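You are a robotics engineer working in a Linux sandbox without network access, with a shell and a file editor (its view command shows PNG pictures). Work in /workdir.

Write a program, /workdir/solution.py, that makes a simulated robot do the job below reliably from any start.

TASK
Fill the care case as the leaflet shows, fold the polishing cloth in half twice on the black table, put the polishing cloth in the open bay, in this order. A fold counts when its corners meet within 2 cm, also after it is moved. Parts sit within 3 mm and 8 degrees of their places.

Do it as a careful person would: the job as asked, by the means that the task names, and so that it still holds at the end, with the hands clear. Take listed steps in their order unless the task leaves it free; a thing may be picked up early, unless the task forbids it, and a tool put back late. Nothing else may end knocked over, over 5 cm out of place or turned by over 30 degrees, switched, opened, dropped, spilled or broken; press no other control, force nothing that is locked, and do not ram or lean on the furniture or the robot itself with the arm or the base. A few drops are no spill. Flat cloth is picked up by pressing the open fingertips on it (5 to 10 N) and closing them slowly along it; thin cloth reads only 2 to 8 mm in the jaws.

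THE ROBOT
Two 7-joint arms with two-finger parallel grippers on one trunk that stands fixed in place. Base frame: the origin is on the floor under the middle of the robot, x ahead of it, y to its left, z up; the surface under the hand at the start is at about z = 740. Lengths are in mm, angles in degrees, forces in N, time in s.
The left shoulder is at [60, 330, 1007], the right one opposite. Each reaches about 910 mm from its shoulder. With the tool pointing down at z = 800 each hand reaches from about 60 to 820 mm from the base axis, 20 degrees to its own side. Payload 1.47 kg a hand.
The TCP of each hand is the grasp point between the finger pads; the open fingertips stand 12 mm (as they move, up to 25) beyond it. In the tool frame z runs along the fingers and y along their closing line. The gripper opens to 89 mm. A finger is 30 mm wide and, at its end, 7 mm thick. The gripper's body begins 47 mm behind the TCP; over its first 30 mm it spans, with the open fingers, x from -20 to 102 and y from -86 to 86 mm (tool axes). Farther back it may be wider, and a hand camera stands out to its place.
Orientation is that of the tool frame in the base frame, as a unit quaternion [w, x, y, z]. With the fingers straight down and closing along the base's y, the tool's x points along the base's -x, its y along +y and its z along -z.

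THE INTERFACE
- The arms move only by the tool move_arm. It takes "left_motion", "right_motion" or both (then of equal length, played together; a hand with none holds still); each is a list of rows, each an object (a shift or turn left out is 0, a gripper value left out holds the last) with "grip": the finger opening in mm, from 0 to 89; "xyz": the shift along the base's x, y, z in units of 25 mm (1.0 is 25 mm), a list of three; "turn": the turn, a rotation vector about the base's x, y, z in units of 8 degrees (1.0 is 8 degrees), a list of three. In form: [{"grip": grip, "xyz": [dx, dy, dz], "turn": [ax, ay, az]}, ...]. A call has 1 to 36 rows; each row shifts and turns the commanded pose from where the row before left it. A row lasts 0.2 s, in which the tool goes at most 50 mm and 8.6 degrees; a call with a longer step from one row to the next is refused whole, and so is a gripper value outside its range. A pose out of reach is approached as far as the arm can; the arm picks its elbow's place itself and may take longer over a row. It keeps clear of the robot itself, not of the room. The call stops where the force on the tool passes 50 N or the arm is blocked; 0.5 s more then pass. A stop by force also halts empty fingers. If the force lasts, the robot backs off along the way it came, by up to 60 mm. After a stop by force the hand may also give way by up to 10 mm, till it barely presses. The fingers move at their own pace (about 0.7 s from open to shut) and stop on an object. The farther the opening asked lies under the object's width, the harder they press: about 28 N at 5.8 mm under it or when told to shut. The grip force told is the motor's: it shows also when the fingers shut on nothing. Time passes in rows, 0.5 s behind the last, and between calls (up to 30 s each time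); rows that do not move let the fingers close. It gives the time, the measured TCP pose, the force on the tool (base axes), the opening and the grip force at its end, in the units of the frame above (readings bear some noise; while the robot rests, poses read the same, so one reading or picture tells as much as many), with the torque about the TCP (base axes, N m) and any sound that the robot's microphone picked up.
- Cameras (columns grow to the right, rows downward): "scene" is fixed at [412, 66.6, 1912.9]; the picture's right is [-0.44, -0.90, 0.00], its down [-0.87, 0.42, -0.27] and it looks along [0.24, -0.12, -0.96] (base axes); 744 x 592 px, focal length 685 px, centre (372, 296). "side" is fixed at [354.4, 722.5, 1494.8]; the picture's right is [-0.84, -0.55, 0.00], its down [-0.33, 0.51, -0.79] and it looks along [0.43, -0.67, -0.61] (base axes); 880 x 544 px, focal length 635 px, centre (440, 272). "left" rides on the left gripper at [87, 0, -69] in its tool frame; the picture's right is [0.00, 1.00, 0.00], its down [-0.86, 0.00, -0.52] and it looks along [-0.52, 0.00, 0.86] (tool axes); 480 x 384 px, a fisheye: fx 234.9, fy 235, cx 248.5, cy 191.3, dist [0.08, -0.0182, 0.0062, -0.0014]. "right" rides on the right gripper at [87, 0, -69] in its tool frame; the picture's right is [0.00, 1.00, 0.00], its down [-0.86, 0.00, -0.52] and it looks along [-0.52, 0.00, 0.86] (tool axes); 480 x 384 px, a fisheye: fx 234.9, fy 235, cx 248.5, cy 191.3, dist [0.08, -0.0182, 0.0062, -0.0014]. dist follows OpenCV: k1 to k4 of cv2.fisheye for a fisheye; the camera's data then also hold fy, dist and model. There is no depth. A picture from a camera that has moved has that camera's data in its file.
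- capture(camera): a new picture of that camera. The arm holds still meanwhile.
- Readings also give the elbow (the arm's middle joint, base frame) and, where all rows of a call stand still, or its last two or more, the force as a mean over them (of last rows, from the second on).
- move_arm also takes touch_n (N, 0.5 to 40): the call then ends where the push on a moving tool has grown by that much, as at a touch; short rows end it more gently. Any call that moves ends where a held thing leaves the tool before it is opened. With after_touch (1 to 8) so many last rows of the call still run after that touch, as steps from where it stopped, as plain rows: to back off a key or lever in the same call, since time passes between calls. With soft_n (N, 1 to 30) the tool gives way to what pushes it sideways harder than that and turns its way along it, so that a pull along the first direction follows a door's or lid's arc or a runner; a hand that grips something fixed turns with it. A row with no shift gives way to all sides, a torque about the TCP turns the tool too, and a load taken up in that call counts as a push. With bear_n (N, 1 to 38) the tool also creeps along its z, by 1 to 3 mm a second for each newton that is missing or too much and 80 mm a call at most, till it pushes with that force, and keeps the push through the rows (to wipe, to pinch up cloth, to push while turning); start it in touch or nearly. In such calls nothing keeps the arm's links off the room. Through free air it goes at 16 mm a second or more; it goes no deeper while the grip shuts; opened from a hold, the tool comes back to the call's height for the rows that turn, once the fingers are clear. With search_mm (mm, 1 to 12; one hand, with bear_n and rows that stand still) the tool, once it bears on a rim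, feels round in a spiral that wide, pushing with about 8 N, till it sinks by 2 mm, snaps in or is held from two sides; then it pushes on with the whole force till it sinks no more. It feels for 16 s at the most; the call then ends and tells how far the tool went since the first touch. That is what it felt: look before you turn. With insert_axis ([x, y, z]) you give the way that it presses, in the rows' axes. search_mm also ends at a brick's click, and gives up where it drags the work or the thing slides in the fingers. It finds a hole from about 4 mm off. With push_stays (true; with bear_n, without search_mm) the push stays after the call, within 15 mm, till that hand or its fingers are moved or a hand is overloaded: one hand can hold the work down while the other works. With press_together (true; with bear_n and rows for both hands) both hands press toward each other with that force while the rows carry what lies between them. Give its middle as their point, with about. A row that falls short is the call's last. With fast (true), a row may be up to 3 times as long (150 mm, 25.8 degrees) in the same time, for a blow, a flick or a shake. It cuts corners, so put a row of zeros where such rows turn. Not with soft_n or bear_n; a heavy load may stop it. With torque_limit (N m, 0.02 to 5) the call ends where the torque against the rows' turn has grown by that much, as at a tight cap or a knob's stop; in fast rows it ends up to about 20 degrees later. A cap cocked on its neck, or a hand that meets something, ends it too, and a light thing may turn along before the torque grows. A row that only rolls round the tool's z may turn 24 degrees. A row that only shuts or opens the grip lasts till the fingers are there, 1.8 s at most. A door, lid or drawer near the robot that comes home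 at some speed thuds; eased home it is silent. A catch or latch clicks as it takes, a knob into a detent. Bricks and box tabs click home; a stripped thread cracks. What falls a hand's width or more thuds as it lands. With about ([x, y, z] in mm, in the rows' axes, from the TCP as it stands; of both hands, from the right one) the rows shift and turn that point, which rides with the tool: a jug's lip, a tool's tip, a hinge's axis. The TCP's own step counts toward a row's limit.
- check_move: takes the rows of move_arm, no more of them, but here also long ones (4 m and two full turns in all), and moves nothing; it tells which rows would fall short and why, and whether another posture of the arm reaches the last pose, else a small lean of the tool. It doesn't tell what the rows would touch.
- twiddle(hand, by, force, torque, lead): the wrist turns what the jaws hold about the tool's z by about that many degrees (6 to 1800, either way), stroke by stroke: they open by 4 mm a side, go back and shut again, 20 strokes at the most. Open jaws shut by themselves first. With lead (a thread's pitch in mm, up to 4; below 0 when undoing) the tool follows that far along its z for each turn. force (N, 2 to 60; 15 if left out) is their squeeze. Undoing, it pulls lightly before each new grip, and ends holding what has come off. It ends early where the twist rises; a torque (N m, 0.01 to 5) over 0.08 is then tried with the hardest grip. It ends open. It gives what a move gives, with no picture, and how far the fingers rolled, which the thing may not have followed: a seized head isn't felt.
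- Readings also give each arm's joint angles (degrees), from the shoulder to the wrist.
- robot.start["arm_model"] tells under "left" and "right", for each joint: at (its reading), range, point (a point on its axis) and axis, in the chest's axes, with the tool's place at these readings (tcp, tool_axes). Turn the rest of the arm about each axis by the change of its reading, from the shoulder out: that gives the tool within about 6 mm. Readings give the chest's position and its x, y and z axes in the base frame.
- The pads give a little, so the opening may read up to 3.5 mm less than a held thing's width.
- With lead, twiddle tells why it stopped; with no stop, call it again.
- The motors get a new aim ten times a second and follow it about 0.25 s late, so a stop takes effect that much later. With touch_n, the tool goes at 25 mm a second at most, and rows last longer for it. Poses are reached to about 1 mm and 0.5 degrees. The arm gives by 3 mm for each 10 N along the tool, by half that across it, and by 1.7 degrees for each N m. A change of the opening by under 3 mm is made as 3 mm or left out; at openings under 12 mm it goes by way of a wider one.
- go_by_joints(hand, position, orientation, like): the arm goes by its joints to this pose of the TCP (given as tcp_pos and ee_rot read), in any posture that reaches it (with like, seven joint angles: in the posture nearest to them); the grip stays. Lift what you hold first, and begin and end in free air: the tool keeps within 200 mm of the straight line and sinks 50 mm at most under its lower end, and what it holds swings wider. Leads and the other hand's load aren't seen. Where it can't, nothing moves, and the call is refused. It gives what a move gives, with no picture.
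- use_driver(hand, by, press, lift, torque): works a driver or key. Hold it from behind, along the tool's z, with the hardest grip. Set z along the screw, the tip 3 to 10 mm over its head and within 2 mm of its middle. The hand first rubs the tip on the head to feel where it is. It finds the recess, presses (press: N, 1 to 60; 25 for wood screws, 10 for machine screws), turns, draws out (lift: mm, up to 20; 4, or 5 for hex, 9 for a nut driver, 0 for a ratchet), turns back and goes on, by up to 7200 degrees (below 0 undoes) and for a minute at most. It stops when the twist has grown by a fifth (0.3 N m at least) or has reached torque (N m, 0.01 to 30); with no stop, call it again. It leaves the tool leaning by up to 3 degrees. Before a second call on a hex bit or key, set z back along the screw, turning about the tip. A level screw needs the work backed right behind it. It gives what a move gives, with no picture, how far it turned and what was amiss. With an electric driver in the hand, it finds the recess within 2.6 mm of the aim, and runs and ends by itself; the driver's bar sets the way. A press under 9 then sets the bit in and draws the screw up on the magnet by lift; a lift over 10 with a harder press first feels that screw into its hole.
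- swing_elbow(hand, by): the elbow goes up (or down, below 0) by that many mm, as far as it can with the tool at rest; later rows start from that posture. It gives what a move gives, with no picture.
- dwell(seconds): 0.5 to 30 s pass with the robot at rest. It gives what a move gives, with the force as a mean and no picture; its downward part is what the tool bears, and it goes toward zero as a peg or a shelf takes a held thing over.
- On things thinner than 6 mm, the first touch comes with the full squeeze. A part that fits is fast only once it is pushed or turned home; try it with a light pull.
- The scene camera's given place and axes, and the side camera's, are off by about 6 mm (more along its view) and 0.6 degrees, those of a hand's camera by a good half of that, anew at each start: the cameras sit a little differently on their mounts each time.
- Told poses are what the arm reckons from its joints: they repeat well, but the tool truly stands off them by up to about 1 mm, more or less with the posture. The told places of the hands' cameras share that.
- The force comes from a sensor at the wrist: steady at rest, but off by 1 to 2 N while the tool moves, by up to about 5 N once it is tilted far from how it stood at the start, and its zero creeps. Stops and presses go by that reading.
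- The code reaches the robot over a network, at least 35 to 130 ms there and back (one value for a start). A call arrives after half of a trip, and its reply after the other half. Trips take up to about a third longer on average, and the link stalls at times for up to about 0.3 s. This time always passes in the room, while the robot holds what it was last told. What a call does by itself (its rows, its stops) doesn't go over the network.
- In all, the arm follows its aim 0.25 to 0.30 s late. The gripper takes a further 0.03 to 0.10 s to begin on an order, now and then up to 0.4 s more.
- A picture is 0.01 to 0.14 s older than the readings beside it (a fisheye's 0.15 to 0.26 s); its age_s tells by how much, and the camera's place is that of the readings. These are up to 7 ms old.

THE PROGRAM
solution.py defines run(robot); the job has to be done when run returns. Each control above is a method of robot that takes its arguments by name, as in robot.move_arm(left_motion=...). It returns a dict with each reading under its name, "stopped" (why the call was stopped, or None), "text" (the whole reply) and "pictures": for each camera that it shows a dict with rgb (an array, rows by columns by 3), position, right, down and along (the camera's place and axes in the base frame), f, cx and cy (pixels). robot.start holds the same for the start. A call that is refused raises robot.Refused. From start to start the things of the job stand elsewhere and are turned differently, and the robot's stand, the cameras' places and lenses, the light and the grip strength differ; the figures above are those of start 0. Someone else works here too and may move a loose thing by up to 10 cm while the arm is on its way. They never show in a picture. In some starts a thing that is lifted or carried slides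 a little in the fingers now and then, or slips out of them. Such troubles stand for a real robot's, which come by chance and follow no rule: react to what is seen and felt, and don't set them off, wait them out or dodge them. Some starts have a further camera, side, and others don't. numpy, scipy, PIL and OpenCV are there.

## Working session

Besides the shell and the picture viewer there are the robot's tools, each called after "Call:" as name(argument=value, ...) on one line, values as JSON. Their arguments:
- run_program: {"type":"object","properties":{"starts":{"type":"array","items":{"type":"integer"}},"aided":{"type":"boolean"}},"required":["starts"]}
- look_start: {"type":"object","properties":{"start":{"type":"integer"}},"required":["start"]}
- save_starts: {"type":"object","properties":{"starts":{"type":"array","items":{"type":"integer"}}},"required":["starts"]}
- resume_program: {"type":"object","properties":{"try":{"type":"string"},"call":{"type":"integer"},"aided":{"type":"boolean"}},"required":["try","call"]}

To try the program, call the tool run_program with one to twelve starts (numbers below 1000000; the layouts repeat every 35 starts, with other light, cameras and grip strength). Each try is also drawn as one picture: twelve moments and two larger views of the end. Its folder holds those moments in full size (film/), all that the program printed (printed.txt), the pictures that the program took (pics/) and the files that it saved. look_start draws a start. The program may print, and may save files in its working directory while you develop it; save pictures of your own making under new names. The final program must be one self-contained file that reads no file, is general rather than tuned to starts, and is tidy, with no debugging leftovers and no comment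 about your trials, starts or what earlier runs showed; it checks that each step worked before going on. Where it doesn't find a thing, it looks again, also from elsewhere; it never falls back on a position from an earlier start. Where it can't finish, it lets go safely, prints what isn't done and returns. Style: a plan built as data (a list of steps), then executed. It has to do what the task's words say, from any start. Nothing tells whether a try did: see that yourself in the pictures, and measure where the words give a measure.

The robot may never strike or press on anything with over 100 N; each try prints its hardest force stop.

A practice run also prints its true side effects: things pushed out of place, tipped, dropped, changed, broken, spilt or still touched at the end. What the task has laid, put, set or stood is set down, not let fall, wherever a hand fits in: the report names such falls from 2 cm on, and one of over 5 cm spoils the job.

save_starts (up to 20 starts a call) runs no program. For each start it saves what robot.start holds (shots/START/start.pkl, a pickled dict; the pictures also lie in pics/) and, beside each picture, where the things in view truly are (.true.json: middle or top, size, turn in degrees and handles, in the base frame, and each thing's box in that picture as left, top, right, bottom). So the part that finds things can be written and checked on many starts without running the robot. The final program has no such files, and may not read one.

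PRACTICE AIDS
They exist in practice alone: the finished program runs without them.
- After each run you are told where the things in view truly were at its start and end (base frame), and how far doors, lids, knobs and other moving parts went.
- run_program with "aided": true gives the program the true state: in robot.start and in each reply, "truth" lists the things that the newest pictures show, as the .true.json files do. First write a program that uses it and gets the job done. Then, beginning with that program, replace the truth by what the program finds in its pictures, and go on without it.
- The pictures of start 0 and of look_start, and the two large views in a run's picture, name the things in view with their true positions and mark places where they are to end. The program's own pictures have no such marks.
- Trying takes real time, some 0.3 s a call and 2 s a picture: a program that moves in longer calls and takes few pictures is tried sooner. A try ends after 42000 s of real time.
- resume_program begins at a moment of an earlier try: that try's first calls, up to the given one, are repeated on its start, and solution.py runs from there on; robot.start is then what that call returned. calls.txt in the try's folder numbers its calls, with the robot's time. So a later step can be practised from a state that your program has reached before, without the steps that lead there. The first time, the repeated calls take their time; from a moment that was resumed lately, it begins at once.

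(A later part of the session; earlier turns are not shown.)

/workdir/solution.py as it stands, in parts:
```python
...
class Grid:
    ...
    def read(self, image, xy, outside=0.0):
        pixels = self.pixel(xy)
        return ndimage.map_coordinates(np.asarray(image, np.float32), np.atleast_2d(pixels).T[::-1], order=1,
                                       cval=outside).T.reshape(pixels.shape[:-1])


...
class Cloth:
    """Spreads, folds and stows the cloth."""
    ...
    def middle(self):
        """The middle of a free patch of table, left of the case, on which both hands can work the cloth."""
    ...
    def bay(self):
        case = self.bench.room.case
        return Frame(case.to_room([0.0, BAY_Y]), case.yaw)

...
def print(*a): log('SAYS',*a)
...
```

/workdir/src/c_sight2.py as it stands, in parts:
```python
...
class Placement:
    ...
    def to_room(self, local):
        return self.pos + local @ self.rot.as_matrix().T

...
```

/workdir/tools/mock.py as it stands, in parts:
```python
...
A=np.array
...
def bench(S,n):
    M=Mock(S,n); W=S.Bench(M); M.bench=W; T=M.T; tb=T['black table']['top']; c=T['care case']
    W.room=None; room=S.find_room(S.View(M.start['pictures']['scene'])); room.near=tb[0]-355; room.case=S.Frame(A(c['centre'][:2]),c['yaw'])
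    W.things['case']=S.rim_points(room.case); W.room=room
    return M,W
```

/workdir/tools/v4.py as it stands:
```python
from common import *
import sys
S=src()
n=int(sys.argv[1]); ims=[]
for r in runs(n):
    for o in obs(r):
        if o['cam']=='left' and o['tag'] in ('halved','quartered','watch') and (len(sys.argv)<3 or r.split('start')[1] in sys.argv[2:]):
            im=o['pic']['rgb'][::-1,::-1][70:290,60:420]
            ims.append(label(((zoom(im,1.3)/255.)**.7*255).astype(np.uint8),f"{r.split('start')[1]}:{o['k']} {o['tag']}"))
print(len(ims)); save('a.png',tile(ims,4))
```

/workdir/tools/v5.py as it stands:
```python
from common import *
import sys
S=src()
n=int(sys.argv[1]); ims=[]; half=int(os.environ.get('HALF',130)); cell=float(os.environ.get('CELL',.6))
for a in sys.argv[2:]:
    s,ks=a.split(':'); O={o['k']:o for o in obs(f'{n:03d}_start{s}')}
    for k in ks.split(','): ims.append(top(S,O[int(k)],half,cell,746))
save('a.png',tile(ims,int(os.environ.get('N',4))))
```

```bash
cd /workdir && grep -B4 'TROUBLE open_out' runs/022_start8/log.txt | grep -v '^  pic' | sed -E 's/J\[[^]]*\]//g' | cut -c1-330 | sed -n 7,20p; echo; grep -B4 'TROUBLE open_out' runs/022_start12/log.txt runs/022_start9/log.txt -h | sed -E 's/J\[[^]]*\]//g'| cut -c1-400; echo; grep -E 'slide_to_edge' runs/022_start9/log.txt | head -3| sed -E 's/J\[[^]]*\]//g'| cut -c1-400;  grep -E 'slide_to_edge' -B1 runs/022_start8/log.txt | head -8| sed -E 's/J\[[^]]*\]//g'| cut -c1-400
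```

```text
  [261.7 r1635] approach l [655.8,297.1,789.7] y91 l0 F[-0.3,0.4,0.0] g44.3  r [660.7,16.6,790.4] y-88 l1 F[-0.2,-0.1,0.8] g44.3   [[504, 305, 741], [695, 315, 741], [698, -1, 742], [425, 2, 741]] 0.86
  [262.7 r1640] approach l [655.6,296.9,767.7] y91 l0 F[-0.2,0.5,0.1] g44.3  r [660.9,17.3,768.8] y-88 l0 F[-0.1,0.1,0.6] g44.3   [[504, 305, 741], [695, 315, 741], [698, -1, 742], [425, 2, 741]] 0.86
  [271.6 r1749] pinch l [656.5,296.7,767.0] y92 l0 F[-2.2,0.2,7.5] g2.5  r [661.7,17.7,767.9] y-88 l1 F[0.1,0.5,6.4] g8.1   [[504, 304, 742], [682, 313, 741], [681, 0, 741], [425, 3, 742]] 0.81
  [272.8 r1764] pinch l [655.6,297.5,782.3] y92 l0 F[-0.1,0.6,-0.1] g2.5  r [661.2,16.4,780.7] y-88 l1 F[-0.2,-0.1,0.1] g0.0  stopped in row 4 (right hand): the held thing left the tool; the commanded pose is now the measured one [[504, 304, 742], [679, 314, 741], [705, 5, 741], [425, 3, 742]] 0.84
TROUBLE open_out stopped in row 4 (right hand): the held thing left the tool; the commanded pose is now the measured one
--
  [291.1 r1822] approach l [664.3,204.9,769.1] y96 l0 F[-0.3,0.5,0.4] g45.6  r [666.5,22.5,768.2] y-89 l0 F[0.0,-0.5,0.1] g44.0   [[504, 304, 742], [699, 311, 741], [705, 4, 741], [425, 3, 742]] 0.86
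  [292.3 r1831] trim r [667.6,24.4,768.7] y-90 l0 F[0.3,0.2,0.0] g44.0   [[504, 304, 742], [699, 311, 741], [705, 4, 741], [425, 3, 742]] 0.86
  [301.2 r1936] pinch l [667.4,205.0,767.3] y96 l1 F[0.7,0.9,6.7] g8.1  r [669.0,25.6,767.3] y-89 l1 F[-0.5,-0.1,7.0] g6.8   [[504, 304, 742], [704, 305, 741], [686, 6, 741], [447, -3, 742]] 0.78
  [302.3 r1947] pinch l [664.0,205.2,780.2] y96 l0 F[-0.1,0.4,-0.2] g1.6  r [667.5,24.2,781.5] y-89 l0 F[-0.1,0.1,0.0] g3.7  stopped in row 4 (left hand): the held thing left the tool; the commanded pose is now the measured one [[506, 301, 741], [706, 303, 741], [679, 4, 746], [451, -5, 743]] 0.77
TROUBLE open_out stopped in row 4 (left hand): the held thing left the tool; the commanded pose is now the measured one

  [104.1 r419] approach r [603.4,-88.4,789.4] y41 l0 F[-0.2,-0.2,0.2] g44.4   [[527, 83, 741], [541, -16, 741], [581, -50, 744], [518, 8, 743]] 0.16
  [105.1 r436] approach r [603.2,-88.5,768.3] y41 l0 F[-0.2,-0.2,0.1] g44.4   [[527, 83, 741], [541, -16, 741], [581, -50, 744], [518, 8, 742]] 0.16
  [109.6 r512] pinch r [604.0,-86.8,766.1] y41 l0 F[-0.6,0.8,6.9] g0.0   [[527, 83, 741], [541, -16, 741], [594, -65, 742], [518, 8, 742]] 0.16
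  [111.0 r536] pinch r [602.8,-88.4,782.2] y41 l0 F[-0.2,-0.2,0.1] g0.0   [[527, 83, 741], [541, -16, 741], [588, -58, 744], [517, 8, 743]] 0.16
TROUBLE open_out the fingers closed without the cloth
--
  [506.0 r3076] hang l [707.6,240.2,1082.9] y90 l8 F[0.3,-4.8,0.6] g4.2  r [700.0,111.2,1077.1] y-90 l32 F[-0.2,4.7,-0.8] g4.6   [[705, 253, 1027], [709, 240, 822], [724, 246, 823], [702, 255, 1044]] 0.06
  [507.0 r3090] hang l [707.9,241.2,1083.6] y90 l8 F[0.0,-3.9,0.7] g4.2  r [698.8,111.7,1077.7] y-90 l32 F[-0.7,3.4,-0.3] g4.6  stopped in row 2 (right hand): the force on the tool changed by as much as was asked; the commanded pose now lies on the row's line, as far along as the tool got [[705, 254, 1027], [722, 236, 822], [736, 244, 825], [702, 256, 1045]] 0.06
HANG 118 [4.2, 4.6]
  [508.6 r3113] lay l [795.8,236.1,1070.5] y90 l23 F[-0.6,-3.4,0.4] g4.2  r [771.1,108.6,1066.5] y-90 l40 F[0.5,3.6,-0.8] g4.6  right hand out of reach, approached as far as the arm can: row 3 (row 3: the arm is stretched; short by 21.0 mm and 1.0 degrees) [[802, 248, 1015], [780, 236, 813], [808, 236, 814], [799, 250, 1032]] 0.07
TROUBLE open_out an arm fell short of its aim

  [416.9 r2614] slide_to_edge r [619.0,119.6,755.3] y95 l3 F[-1.2,0.0,4.1] g89.3   [[516, 224, 742], [721, 44, 744], [725, 39, 745], [519, 223, 743]] 0.42
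  [430.9 r2691] slide_to_edge r [546.9,36.7,754.5] y90 l0 F[1.0,0.5,4.2] g89.3   [[433, 130, 742], [692, 46, 745], [699, 42, 746], [436, 129, 744]] 0.42
  [443.8 r2747] slide_to_edge r [546.4,35.3,754.6] y90 l0 F[-1.0,-0.7,4.2] g88.9   [[429, 125, 742], [692, 46, 744], [699, 43, 745], [432, 124, 744]] 0.42
  [505.3 r3081] approach r [557.5,156.3,756.7] y0 l0 F[0.0,-0.2,-0.1] g88.7   [[629, 315, 743], [631, 311, 743], [628, -4, 744], [629, -3, 741]] 0.51
  [511.1 r3132] slide_to_edge r [573.1,106.0,754.9] y95 l0 F[-0.4,0.6,3.4] g88.7   [[415, 175, 742], [419, 176, 743], [731, 179, 743], [730, 179, 741]] 0.5
--
  [521.7 r3169] trim r [572.9,107.8,756.3] y91 l0 F[-0.2,-0.1,0.5] g88.7   [[415, 175, 742], [418, 176, 743], [731, 179, 743], [730, 179, 741]] 0.5
  [525.9 r3207] slide_to_edge r [532.9,13.2,754.6] y90 l0 F[0.5,1.4,4.3] g89.3   [[376, 84, 741], [380, 85, 743], [688, 91, 744], [687, 92, 741]] 0.51
--
  [536.8 r3248] trim r [533.7,14.7,756.2] y96 l0 F[-0.4,-0.2,0.5] g88.7   [[376, 83, 741], [380, 84, 743], [687, 90, 744], [687, 92, 741]] 0.51
  [539.2 r3268] slide_to_edge r [531.2,12.8,754.5] y90 l0 F[0.7,-0.6,4.2] g89.3   [[374, 86, 739], [378, 86, 741], [689, 78, 745], [689, 80, 741]] 0.51
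```

```bash
cd /workdir/tools && python3 v4.py 22 0 26 20 6 8; for s in 0 26; do grep -E '^  pic' ../runs/022_start$s/log.txt | tail -22 | tr '\n' ' '; echo; done
```

```text
36
  pic 29 left watch   pic 30 right watch   pic 31 left watch   pic 32 right watch   pic 33 left watch   pic 34 right watch   pic 35 right far_end   pic 36 left watch   pic 37 left watch   pic 38 right watch   pic 39 right survey   pic 40 left quartered   pic 41 right survey   pic 42 right survey   pic 43 right survey   pic 44 right survey   pic 45 left slid   pic 46 left watch   pic 47 left watch   pic 48 left watch   pic 49 right survey   pic 50 right survey 
  pic 26 left watch   pic 27 right watch   pic 28 left watch   pic 29 right watch   pic 30 right far_end   pic 31 left watch   pic 32 left watch   pic 33 right watch   pic 34 right survey   pic 35 left quartered   pic 36 right survey   pic 37 right survey   pic 38 right survey   pic 39 right survey   pic 40 left slid   pic 41 left watch   pic 42 left watch   pic 43 left watch   pic 44 right survey   pic 45 right survey   pic 46 right survey   pic 47 right survey 
```

View /workdir/view/a.png

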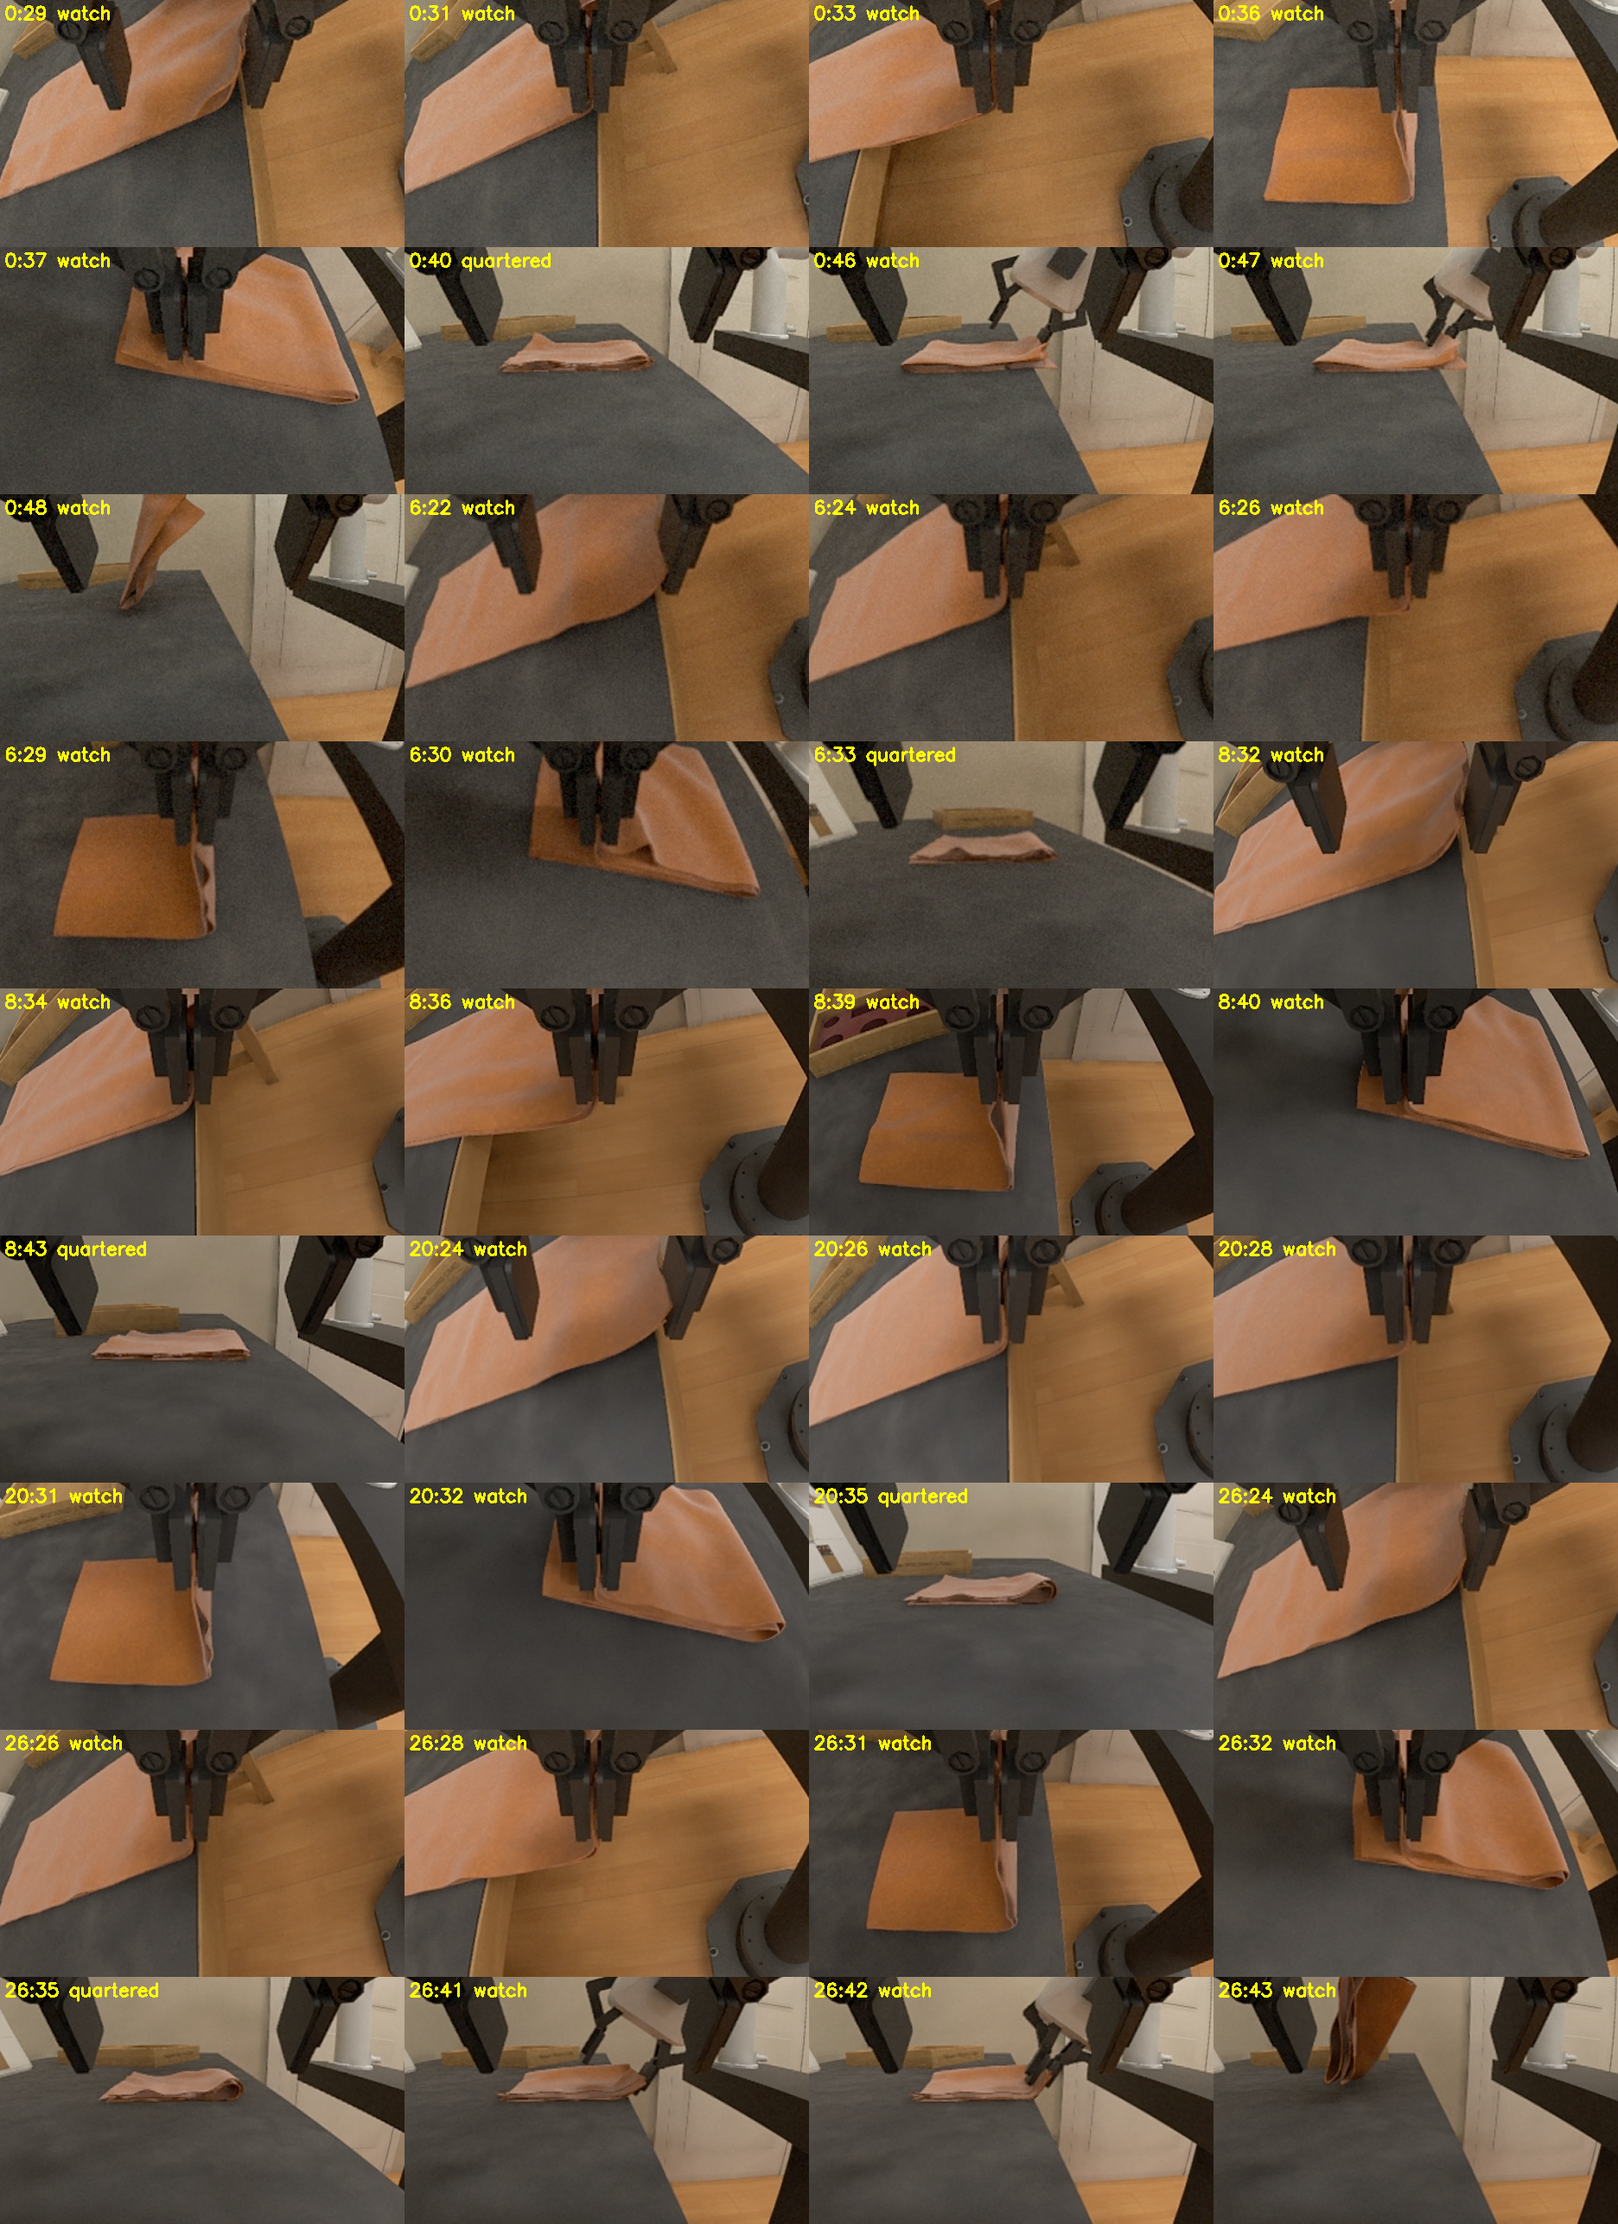

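```bash
cd /workdir/tools && HALF=150 CELL=.65 python3 v5.py 22 0:39,44,49 26:34,39,44 20:34,39 6:32,38 8:42 && for s in 0 26; do grep -E '\] (stow|unclamp|clamp)' ../runs/022_start$s/log.txt | tail -9 | sed -E 's/J\[[^]]*\]//g' | cut -c1-220; echo; done; for s in 3 4 20 6 14 12 26 0; do grep -E '\] slide_to_edge' ../runs/022_start$s/log.txt | head -1 | cut -c1-90; done
```

```text
  [465.4 r2763] unclamp l [602.9,59.2,776.5] y90 l18 F[0.3,-0.1,0.1] g25.5  r [605.5,-61.1,775.2] y-90 l18 F[-0.1,0.1,0.1] g25.5  stops so far: 1, the hardest at 58 N [[609, 60, 779], [612, 61, 781], [627, 69, 746], [628
  [466.9 r2774] unclamp l [626.9,59.5,825.0] y90 l18 F[0.3,0.0,-0.1] g25.5  r [629.1,-61.2,823.0] y-90 l18 F[-0.1,0.4,0.0] g25.5  stops so far: 1, the hardest at 58 N [[627, 66, 749], [634, 68, 743], [626, 70, 744], [628
  [545.3 r3096] clamp r [466.9,-39.7,886.6] y-90 l12 F[-0.2,0.3,0.6] g88.4  stops so far: 1, the hardest at 58 N [[430, -74, 748], [424, -75, 740], [430, -76, 741], [429, -76, 737]] 0.26
  [548.4 r3103] clamp r [441.8,-39.8,781.6] y-90 l32 F[-0.2,-0.5,0.5] g88.4  stops so far: 1, the hardest at 58 N [[430, -74, 748], [424, -75, 740], [430, -76, 741], [429, -76, 737]] 0.26
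  [556.0 r3171] stow r [522.7,-39.4,904.6] y-90 l12 F[-0.2,0.1,0.1] g4.4  stops so far: 1, the hardest at 58 N [[534, -69, 904], [528, -73, 907], [529, -74, 899], [516, -73, 893]] 0.1
  [560.9 r3236] stow r [896.3,-426.8,956.2] y-112 l41 F[0.3,-0.2,0.3] g4.4  stops so far: 1, the hardest at 58 N [[895, -458, 959], [888, -459, 958], [892, -461, 952], [884, -456, 938]] 0.11
  [565.3 r3291] stow r [718.8,-353.7,784.4] y-112 l20 F[1.4,0.1,4.0] g4.4  stops so far: 1, the hardest at 58 N [[721, -384, 786], [711, -386, 788], [712, -387, 780], [701, -382, 771]] 0.24
  [566.5 r3305] unclamp r [718.9,-353.9,782.5] y-112 l20 F[0.0,-0.1,0.3] g26.5  stops so far: 1, the hardest at 58 N [[699, -381, 780], [696, -381, 779], [698, -382, 774], [694, -381, 767]] 0.25
  [567.9 r3317] unclamp r [696.5,-344.9,829.8] y-112 l20 F[-0.1,0.0,0.5] g26.5  stops so far: 1, the hardest at 58 N [[688, -377, 757], [685, -378, 754], [689, -380, 753], [687, -379, 749]] 0.26

  [329.4 r1760] unclamp l [564.4,61.5,777.3] y90 l20 F[-0.2,0.0,0.2] g25.6  r [564.3,-63.4,774.4] y-90 l20 F[0.2,-0.4,-0.3] g25.6   [[575, 74, 771], [576, 82, 744], [578, 81, 741], [570, 71, 766]] 0.25
  [331.0 r1772] unclamp l [588.0,62.0,825.8] y90 l20 F[-0.3,-0.2,-0.1] g25.6  r [587.3,-63.7,823.1] y-90 l20 F[0.1,-0.3,-0.5] g25.6   [[588, 76, 742], [576, 82, 743], [578, 81, 741], [578, 73, 746]] 0.26
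  [402.9 r2073] clamp r [417.9,29.4,888.0] y-90 l12 F[-0.1,-0.1,-0.1] g88.8   [[374, 72, 741], [368, 60, 739], [372, 64, 732], [375, 62, 745]] 0.26
  [404.7 r2078] clamp r [393.4,29.5,782.5] y-90 l32 F[-0.1,0.0,-0.1] g88.8   [[374, 72, 741], [368, 60, 739], [372, 64, 732], [375, 62, 745]] 0.26
  [412.4 r2157] stow r [474.1,29.8,905.7] y-90 l12 F[0.1,-0.3,-0.6] g4.4   [[476, 71, 906], [471, 59, 908], [470, 62, 904], [476, 61, 906]] 0.09
  [416.0 r2212] stow r [614.5,-294.7,961.0] y-27 l20 F[0.0,0.0,-0.5] g4.4   [[578, -274, 962], [587, -284, 963], [585, -284, 958], [587, -278, 962]] 0.09
  [419.4 r2260] stow r [566.6,-388.4,782.1] y-27 l20 F[0.0,0.2,0.4] g4.4   [[531, -367, 783], [539, -378, 783], [537, -382, 778], [539, -371, 783]] 0.24
  [420.4 r2270] unclamp r [566.5,-388.6,782.2] y-27 l20 F[-0.1,-0.1,-0.1] g26.4   [[523, -379, 774], [534, -384, 775], [532, -389, 771], [533, -379, 777]] 0.25
  [421.9 r2281] unclamp r [556.1,-409.9,830.6] y-27 l20 F[0.1,-0.5,-0.2] g26.4   [[521, -392, 766], [531, -397, 764], [530, -386, 749], [530, -394, 767]] 0.26

  [261.1 r1298] slide_to_edge r [465.1,184.6,754.4] y95 l0 F[0.0,-0.2,3.9] g88.8 J[48,51,5
  [255.3 r1281] slide_to_edge r [466.2,1.4,754.1] y95 l0 F[0.7,0.9,3.1] g88.8 J[15,32,25,1
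  [275.5 r1404] slide_to_edge r [465.1,16.6,754.4] y95 l0 F[-0.2,0.3,4.2] g89.2 J[49,31,-9
  [264.0 r1325] slide_to_edge r [515.5,1.5,754.6] y95 l0 F[-0.3,0.1,4.3] g88.7 J[62,39,-29
  [286.0 r1406] slide_to_edge r [516.2,0.6,754.5] y95 l0 F[1.6,0.7,3.0] g88.8 J[62,39,-29,
  [435.3 r2964] slide_to_edge r [521.7,0.8,754.3] y95 l0 F[-1.2,-0.1,5.1] g88.8 J[23,36,14
  [272.9 r1388] slide_to_edge r [565.6,0.7,754.2] y95 l0 F[-0.7,0.1,4.4] g89.2 J[46,43,-15
  [394.6 r2374] slide_to_edge r [621.3,-0.2,754.5] y95 l0 F[0.1,1.1,3.6] g89.1 J[19,51,16,
```

View /workdir/view/a.png

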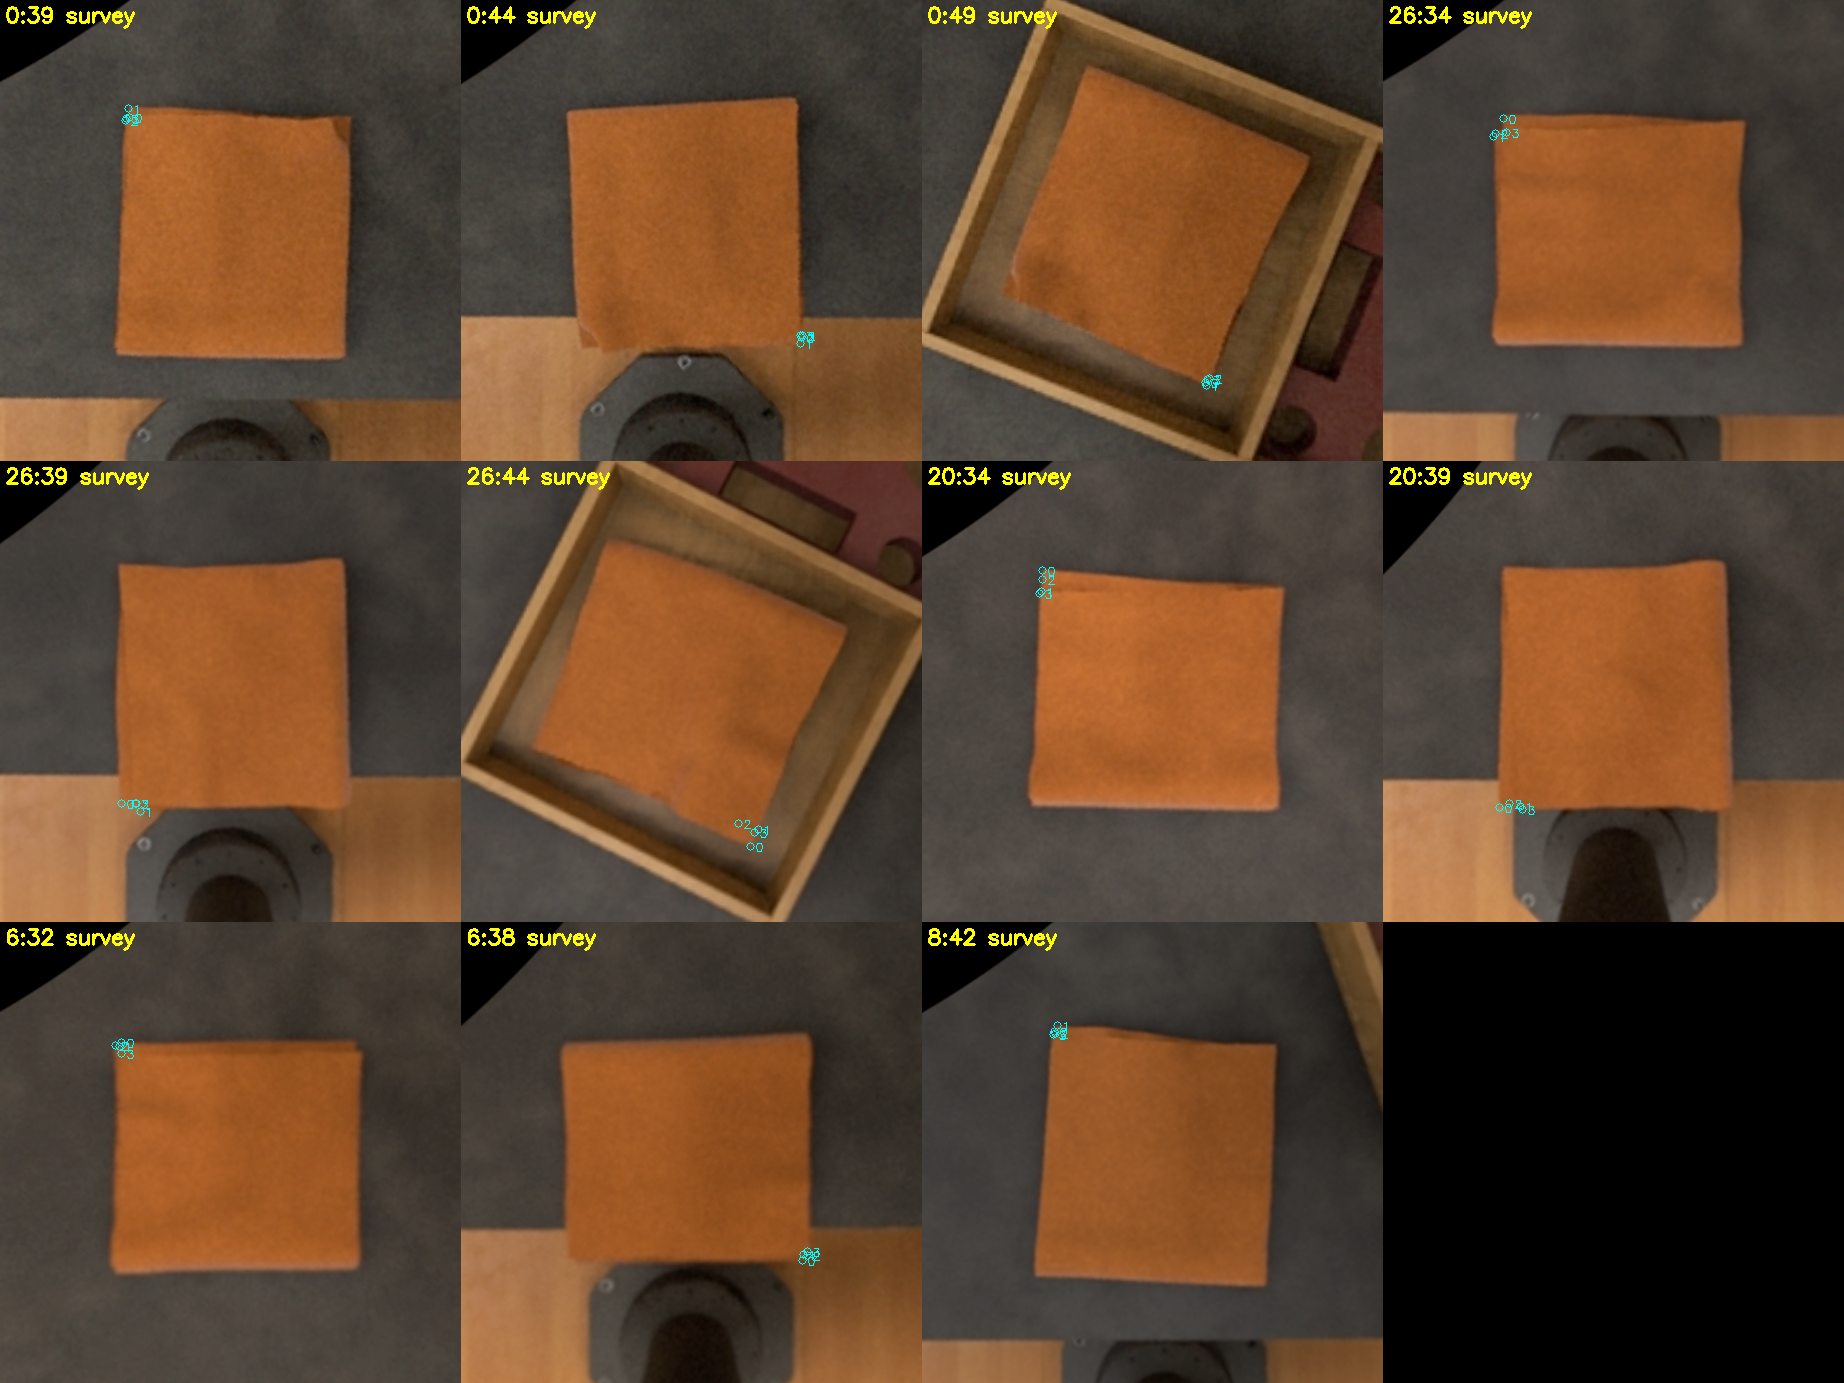

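```bash
cd /workdir/tools && cat > t_lane.py <<'E'
from mock import *
import types
S=types.ModuleType('S'); sys.modules['S']=S; exec(compile(open('/workdir/solution.py').read().split('import time, sys, os')[0],'src/sol','exec'),S.__dict__)
for n in range(35):
    M,W=bench(S,n)
    W.things['bottle']=W.room.case.to_room(A([[-70+17*np.cos(a),130+17*np.sin(a),z] for a in np.arange(0,6.3,.5) for z in range(780,847,11)]))
    C=S.Cloth(W); lf=W.room.leaflet
    print(n,round(W.room.near),'lane',round(C.lane),'mid',C.middle.round(),'bay',C.bay.xy.round(),round(C.bay.yaw),'leaf',lf.xy.round(),lf.yaw)
E
python3 t_lane.py; grep -n "PARTS = " -A9 ../src/c_sight2.py
```

```text
0 445 lane 0 mid [625.  33.] bay [ 781. -339.] 158 leaf [916.  42.] 0.0
1 395 lane 0 mid [575.  94.] bay [ 726. -275.] 107 leaf [896. -12.] -1.0
2 445 lane 0 mid [625.  28.] bay [ 771. -344.] 110 leaf [902. 152.] 5.0
3 295 lane 148 mid [475. 221.] bay [ 521. -245.] -2 leaf [708. 120.] -10.0
4 295 lane 0 mid [475.  20.] bay [ 602. -447.] 54 leaf [790.  58.] -6.0
5 295 lane 0 mid [475. 119.] bay [ 613. -266.] 137 leaf [774. 156.] -6.0
6 345 lane 0 mid [525.  20.] bay [ 543. -383.] -163 leaf [804.   8.] 1.0
7 395 lane 0 mid [575.  37.] bay [ 697. -315.] -173 leaf [918.  54.] -4.0
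8 395 lane 26 mid [575. 154.] bay [ 693. -331.] 19 leaf [892.  42.] 0.0
9 445 lane 99 mid [625. 177.] bay [ 679. -289.] 2 leaf [912.  90.] -2.0
10 445 lane 37 mid [625. 180.] bay [ 736. -299.] 40 leaf [952.  58.] 1.0
11 295 lane 0 mid [475.  20.] bay [ 592. -529.] 49 leaf [ 796. -172.] -1.0
12 345 lane 0 mid [525.  20.] bay [ 635. -380.] 173 leaf [816.  26.] -15.0
13 345 lane 0 mid [525.  66.] bay [ 591. -319.] -139 leaf [796. 156.] -8.0
14 345 lane 0 mid [525.  20.] bay [ 505. -386.] -73 leaf [ 800. -226.] 2.0
15 445 lane 0 mid [625.  36.] bay [ 678. -319.] -87 leaf [952. -54.] 1.0
16 345 lane 0 mid [525.  48.] bay [ 587. -313.] -101 leaf [742. 134.] -2.0
17 395 lane 31 mid [575. 174.] bay [ 587. -198.] -159 leaf [854. 196.] -10.0
18 345 lane 50 mid [525. 163.] bay [ 576. -291.] -55 leaf [842.  26.] 1.0
19 395 lane 0 mid [575.  20.] bay [ 638. -515.] -2 leaf [ 786. -118.] 3.0
20 295 lane 0 mid [475.  75.] bay [ 643. -277.] -173 leaf [812. -64.] 0.0
21 345 lane 0 mid [525.  20.] bay [ 717. -584.] 53 leaf [838. -98.] 2.0
22 295 lane 0 mid [475.  59.] bay [ 584. -316.] 113 leaf [ 770. -144.] -4.0
23 395 lane 0 mid [575. 135.] bay [ 686. -251.] 134 leaf [868. -52.] -2.0
24 295 lane 0 mid [475.  83.] bay [ 546. -388.] 5 leaf [740.   2.] 1.0
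25 395 lane 12 mid [575. 155.] bay [ 567. -216.] -160 leaf [842. -12.] 9.0
26 395 lane 0 mid [575.  21.] bay [ 615. -357.] -116 leaf [896. -72.] 1.0
27 395 lane 65 mid [575. 142.] bay [ 657. -334.] -9 leaf [876. 154.] 1.0
28 345 lane 15 mid [525. 108.] bay [ 516. -280.] -78 leaf [818.   6.] 8.0
29 195 lane 115 mid [435.  20.] bay [ 396. -371.] -103 leaf [ 684. -152.] 0.0
30 345 lane 0 mid [525.  21.] bay [ 596. -465.] 21 leaf [808.  -4.] -10.0
31 395 lane 0 mid [575.  39.] bay [ 660. -339.] 153 leaf [834.  44.] 5.0
32 395 lane 0 mid [575.  26.] bay [ 718. -443.] 47 leaf [872. 106.] 0.0
33 345 lane 0 mid [525.  66.] bay [ 598. -283.] -175 leaf [784.  34.] -2.0
34 445 lane 0 mid [625.  59.] bay [ 691. -323.] 146 leaf [902. -30.] 7.0
101:PARTS = [
102-    Part("wash bottle", (-70.0, 130.0), ((0, 22, 17, 17, BLUE), (22, 65, 17, 17, WHITE), (65, 68, 17, 17, BLUE),
103-                                         (68, 78, 17, 11, BLUE), (78, 97.9, 11, 11, WHITE),
104-                                         (97.9, 98, 11, 11, WHITE)), 44.0),
105-    Part("drops vial", (-79.8, 66.2), ((0, 14, 11, 11, BROWN), (14, 38, 11, 11, WHITE), (38, 42, 11, 11, BROWN),
106-                                       (42, 48, 11, 8, BROWN), (48, 59.9, 9, 9, BLACK),
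107-                                       (59.9, 60, 9, 9, BLACK)), 26.0),
108-    Part("bubble level", (0.0, 130.0), ((0, 31.8, 21, 21, BRASS), (31.8, 31.9, 20.5, 20.5, BRASS),
109-                                        (31.9, 32, 17, 17, LIME)), 19.0),
110-    Part("singles adapter", (70.0, 130.0), ((0, 22, 19, 19, STEEL), (22, 27, 19, 11, STEEL), (27, 37.8, 11, 11, STEEL),
```

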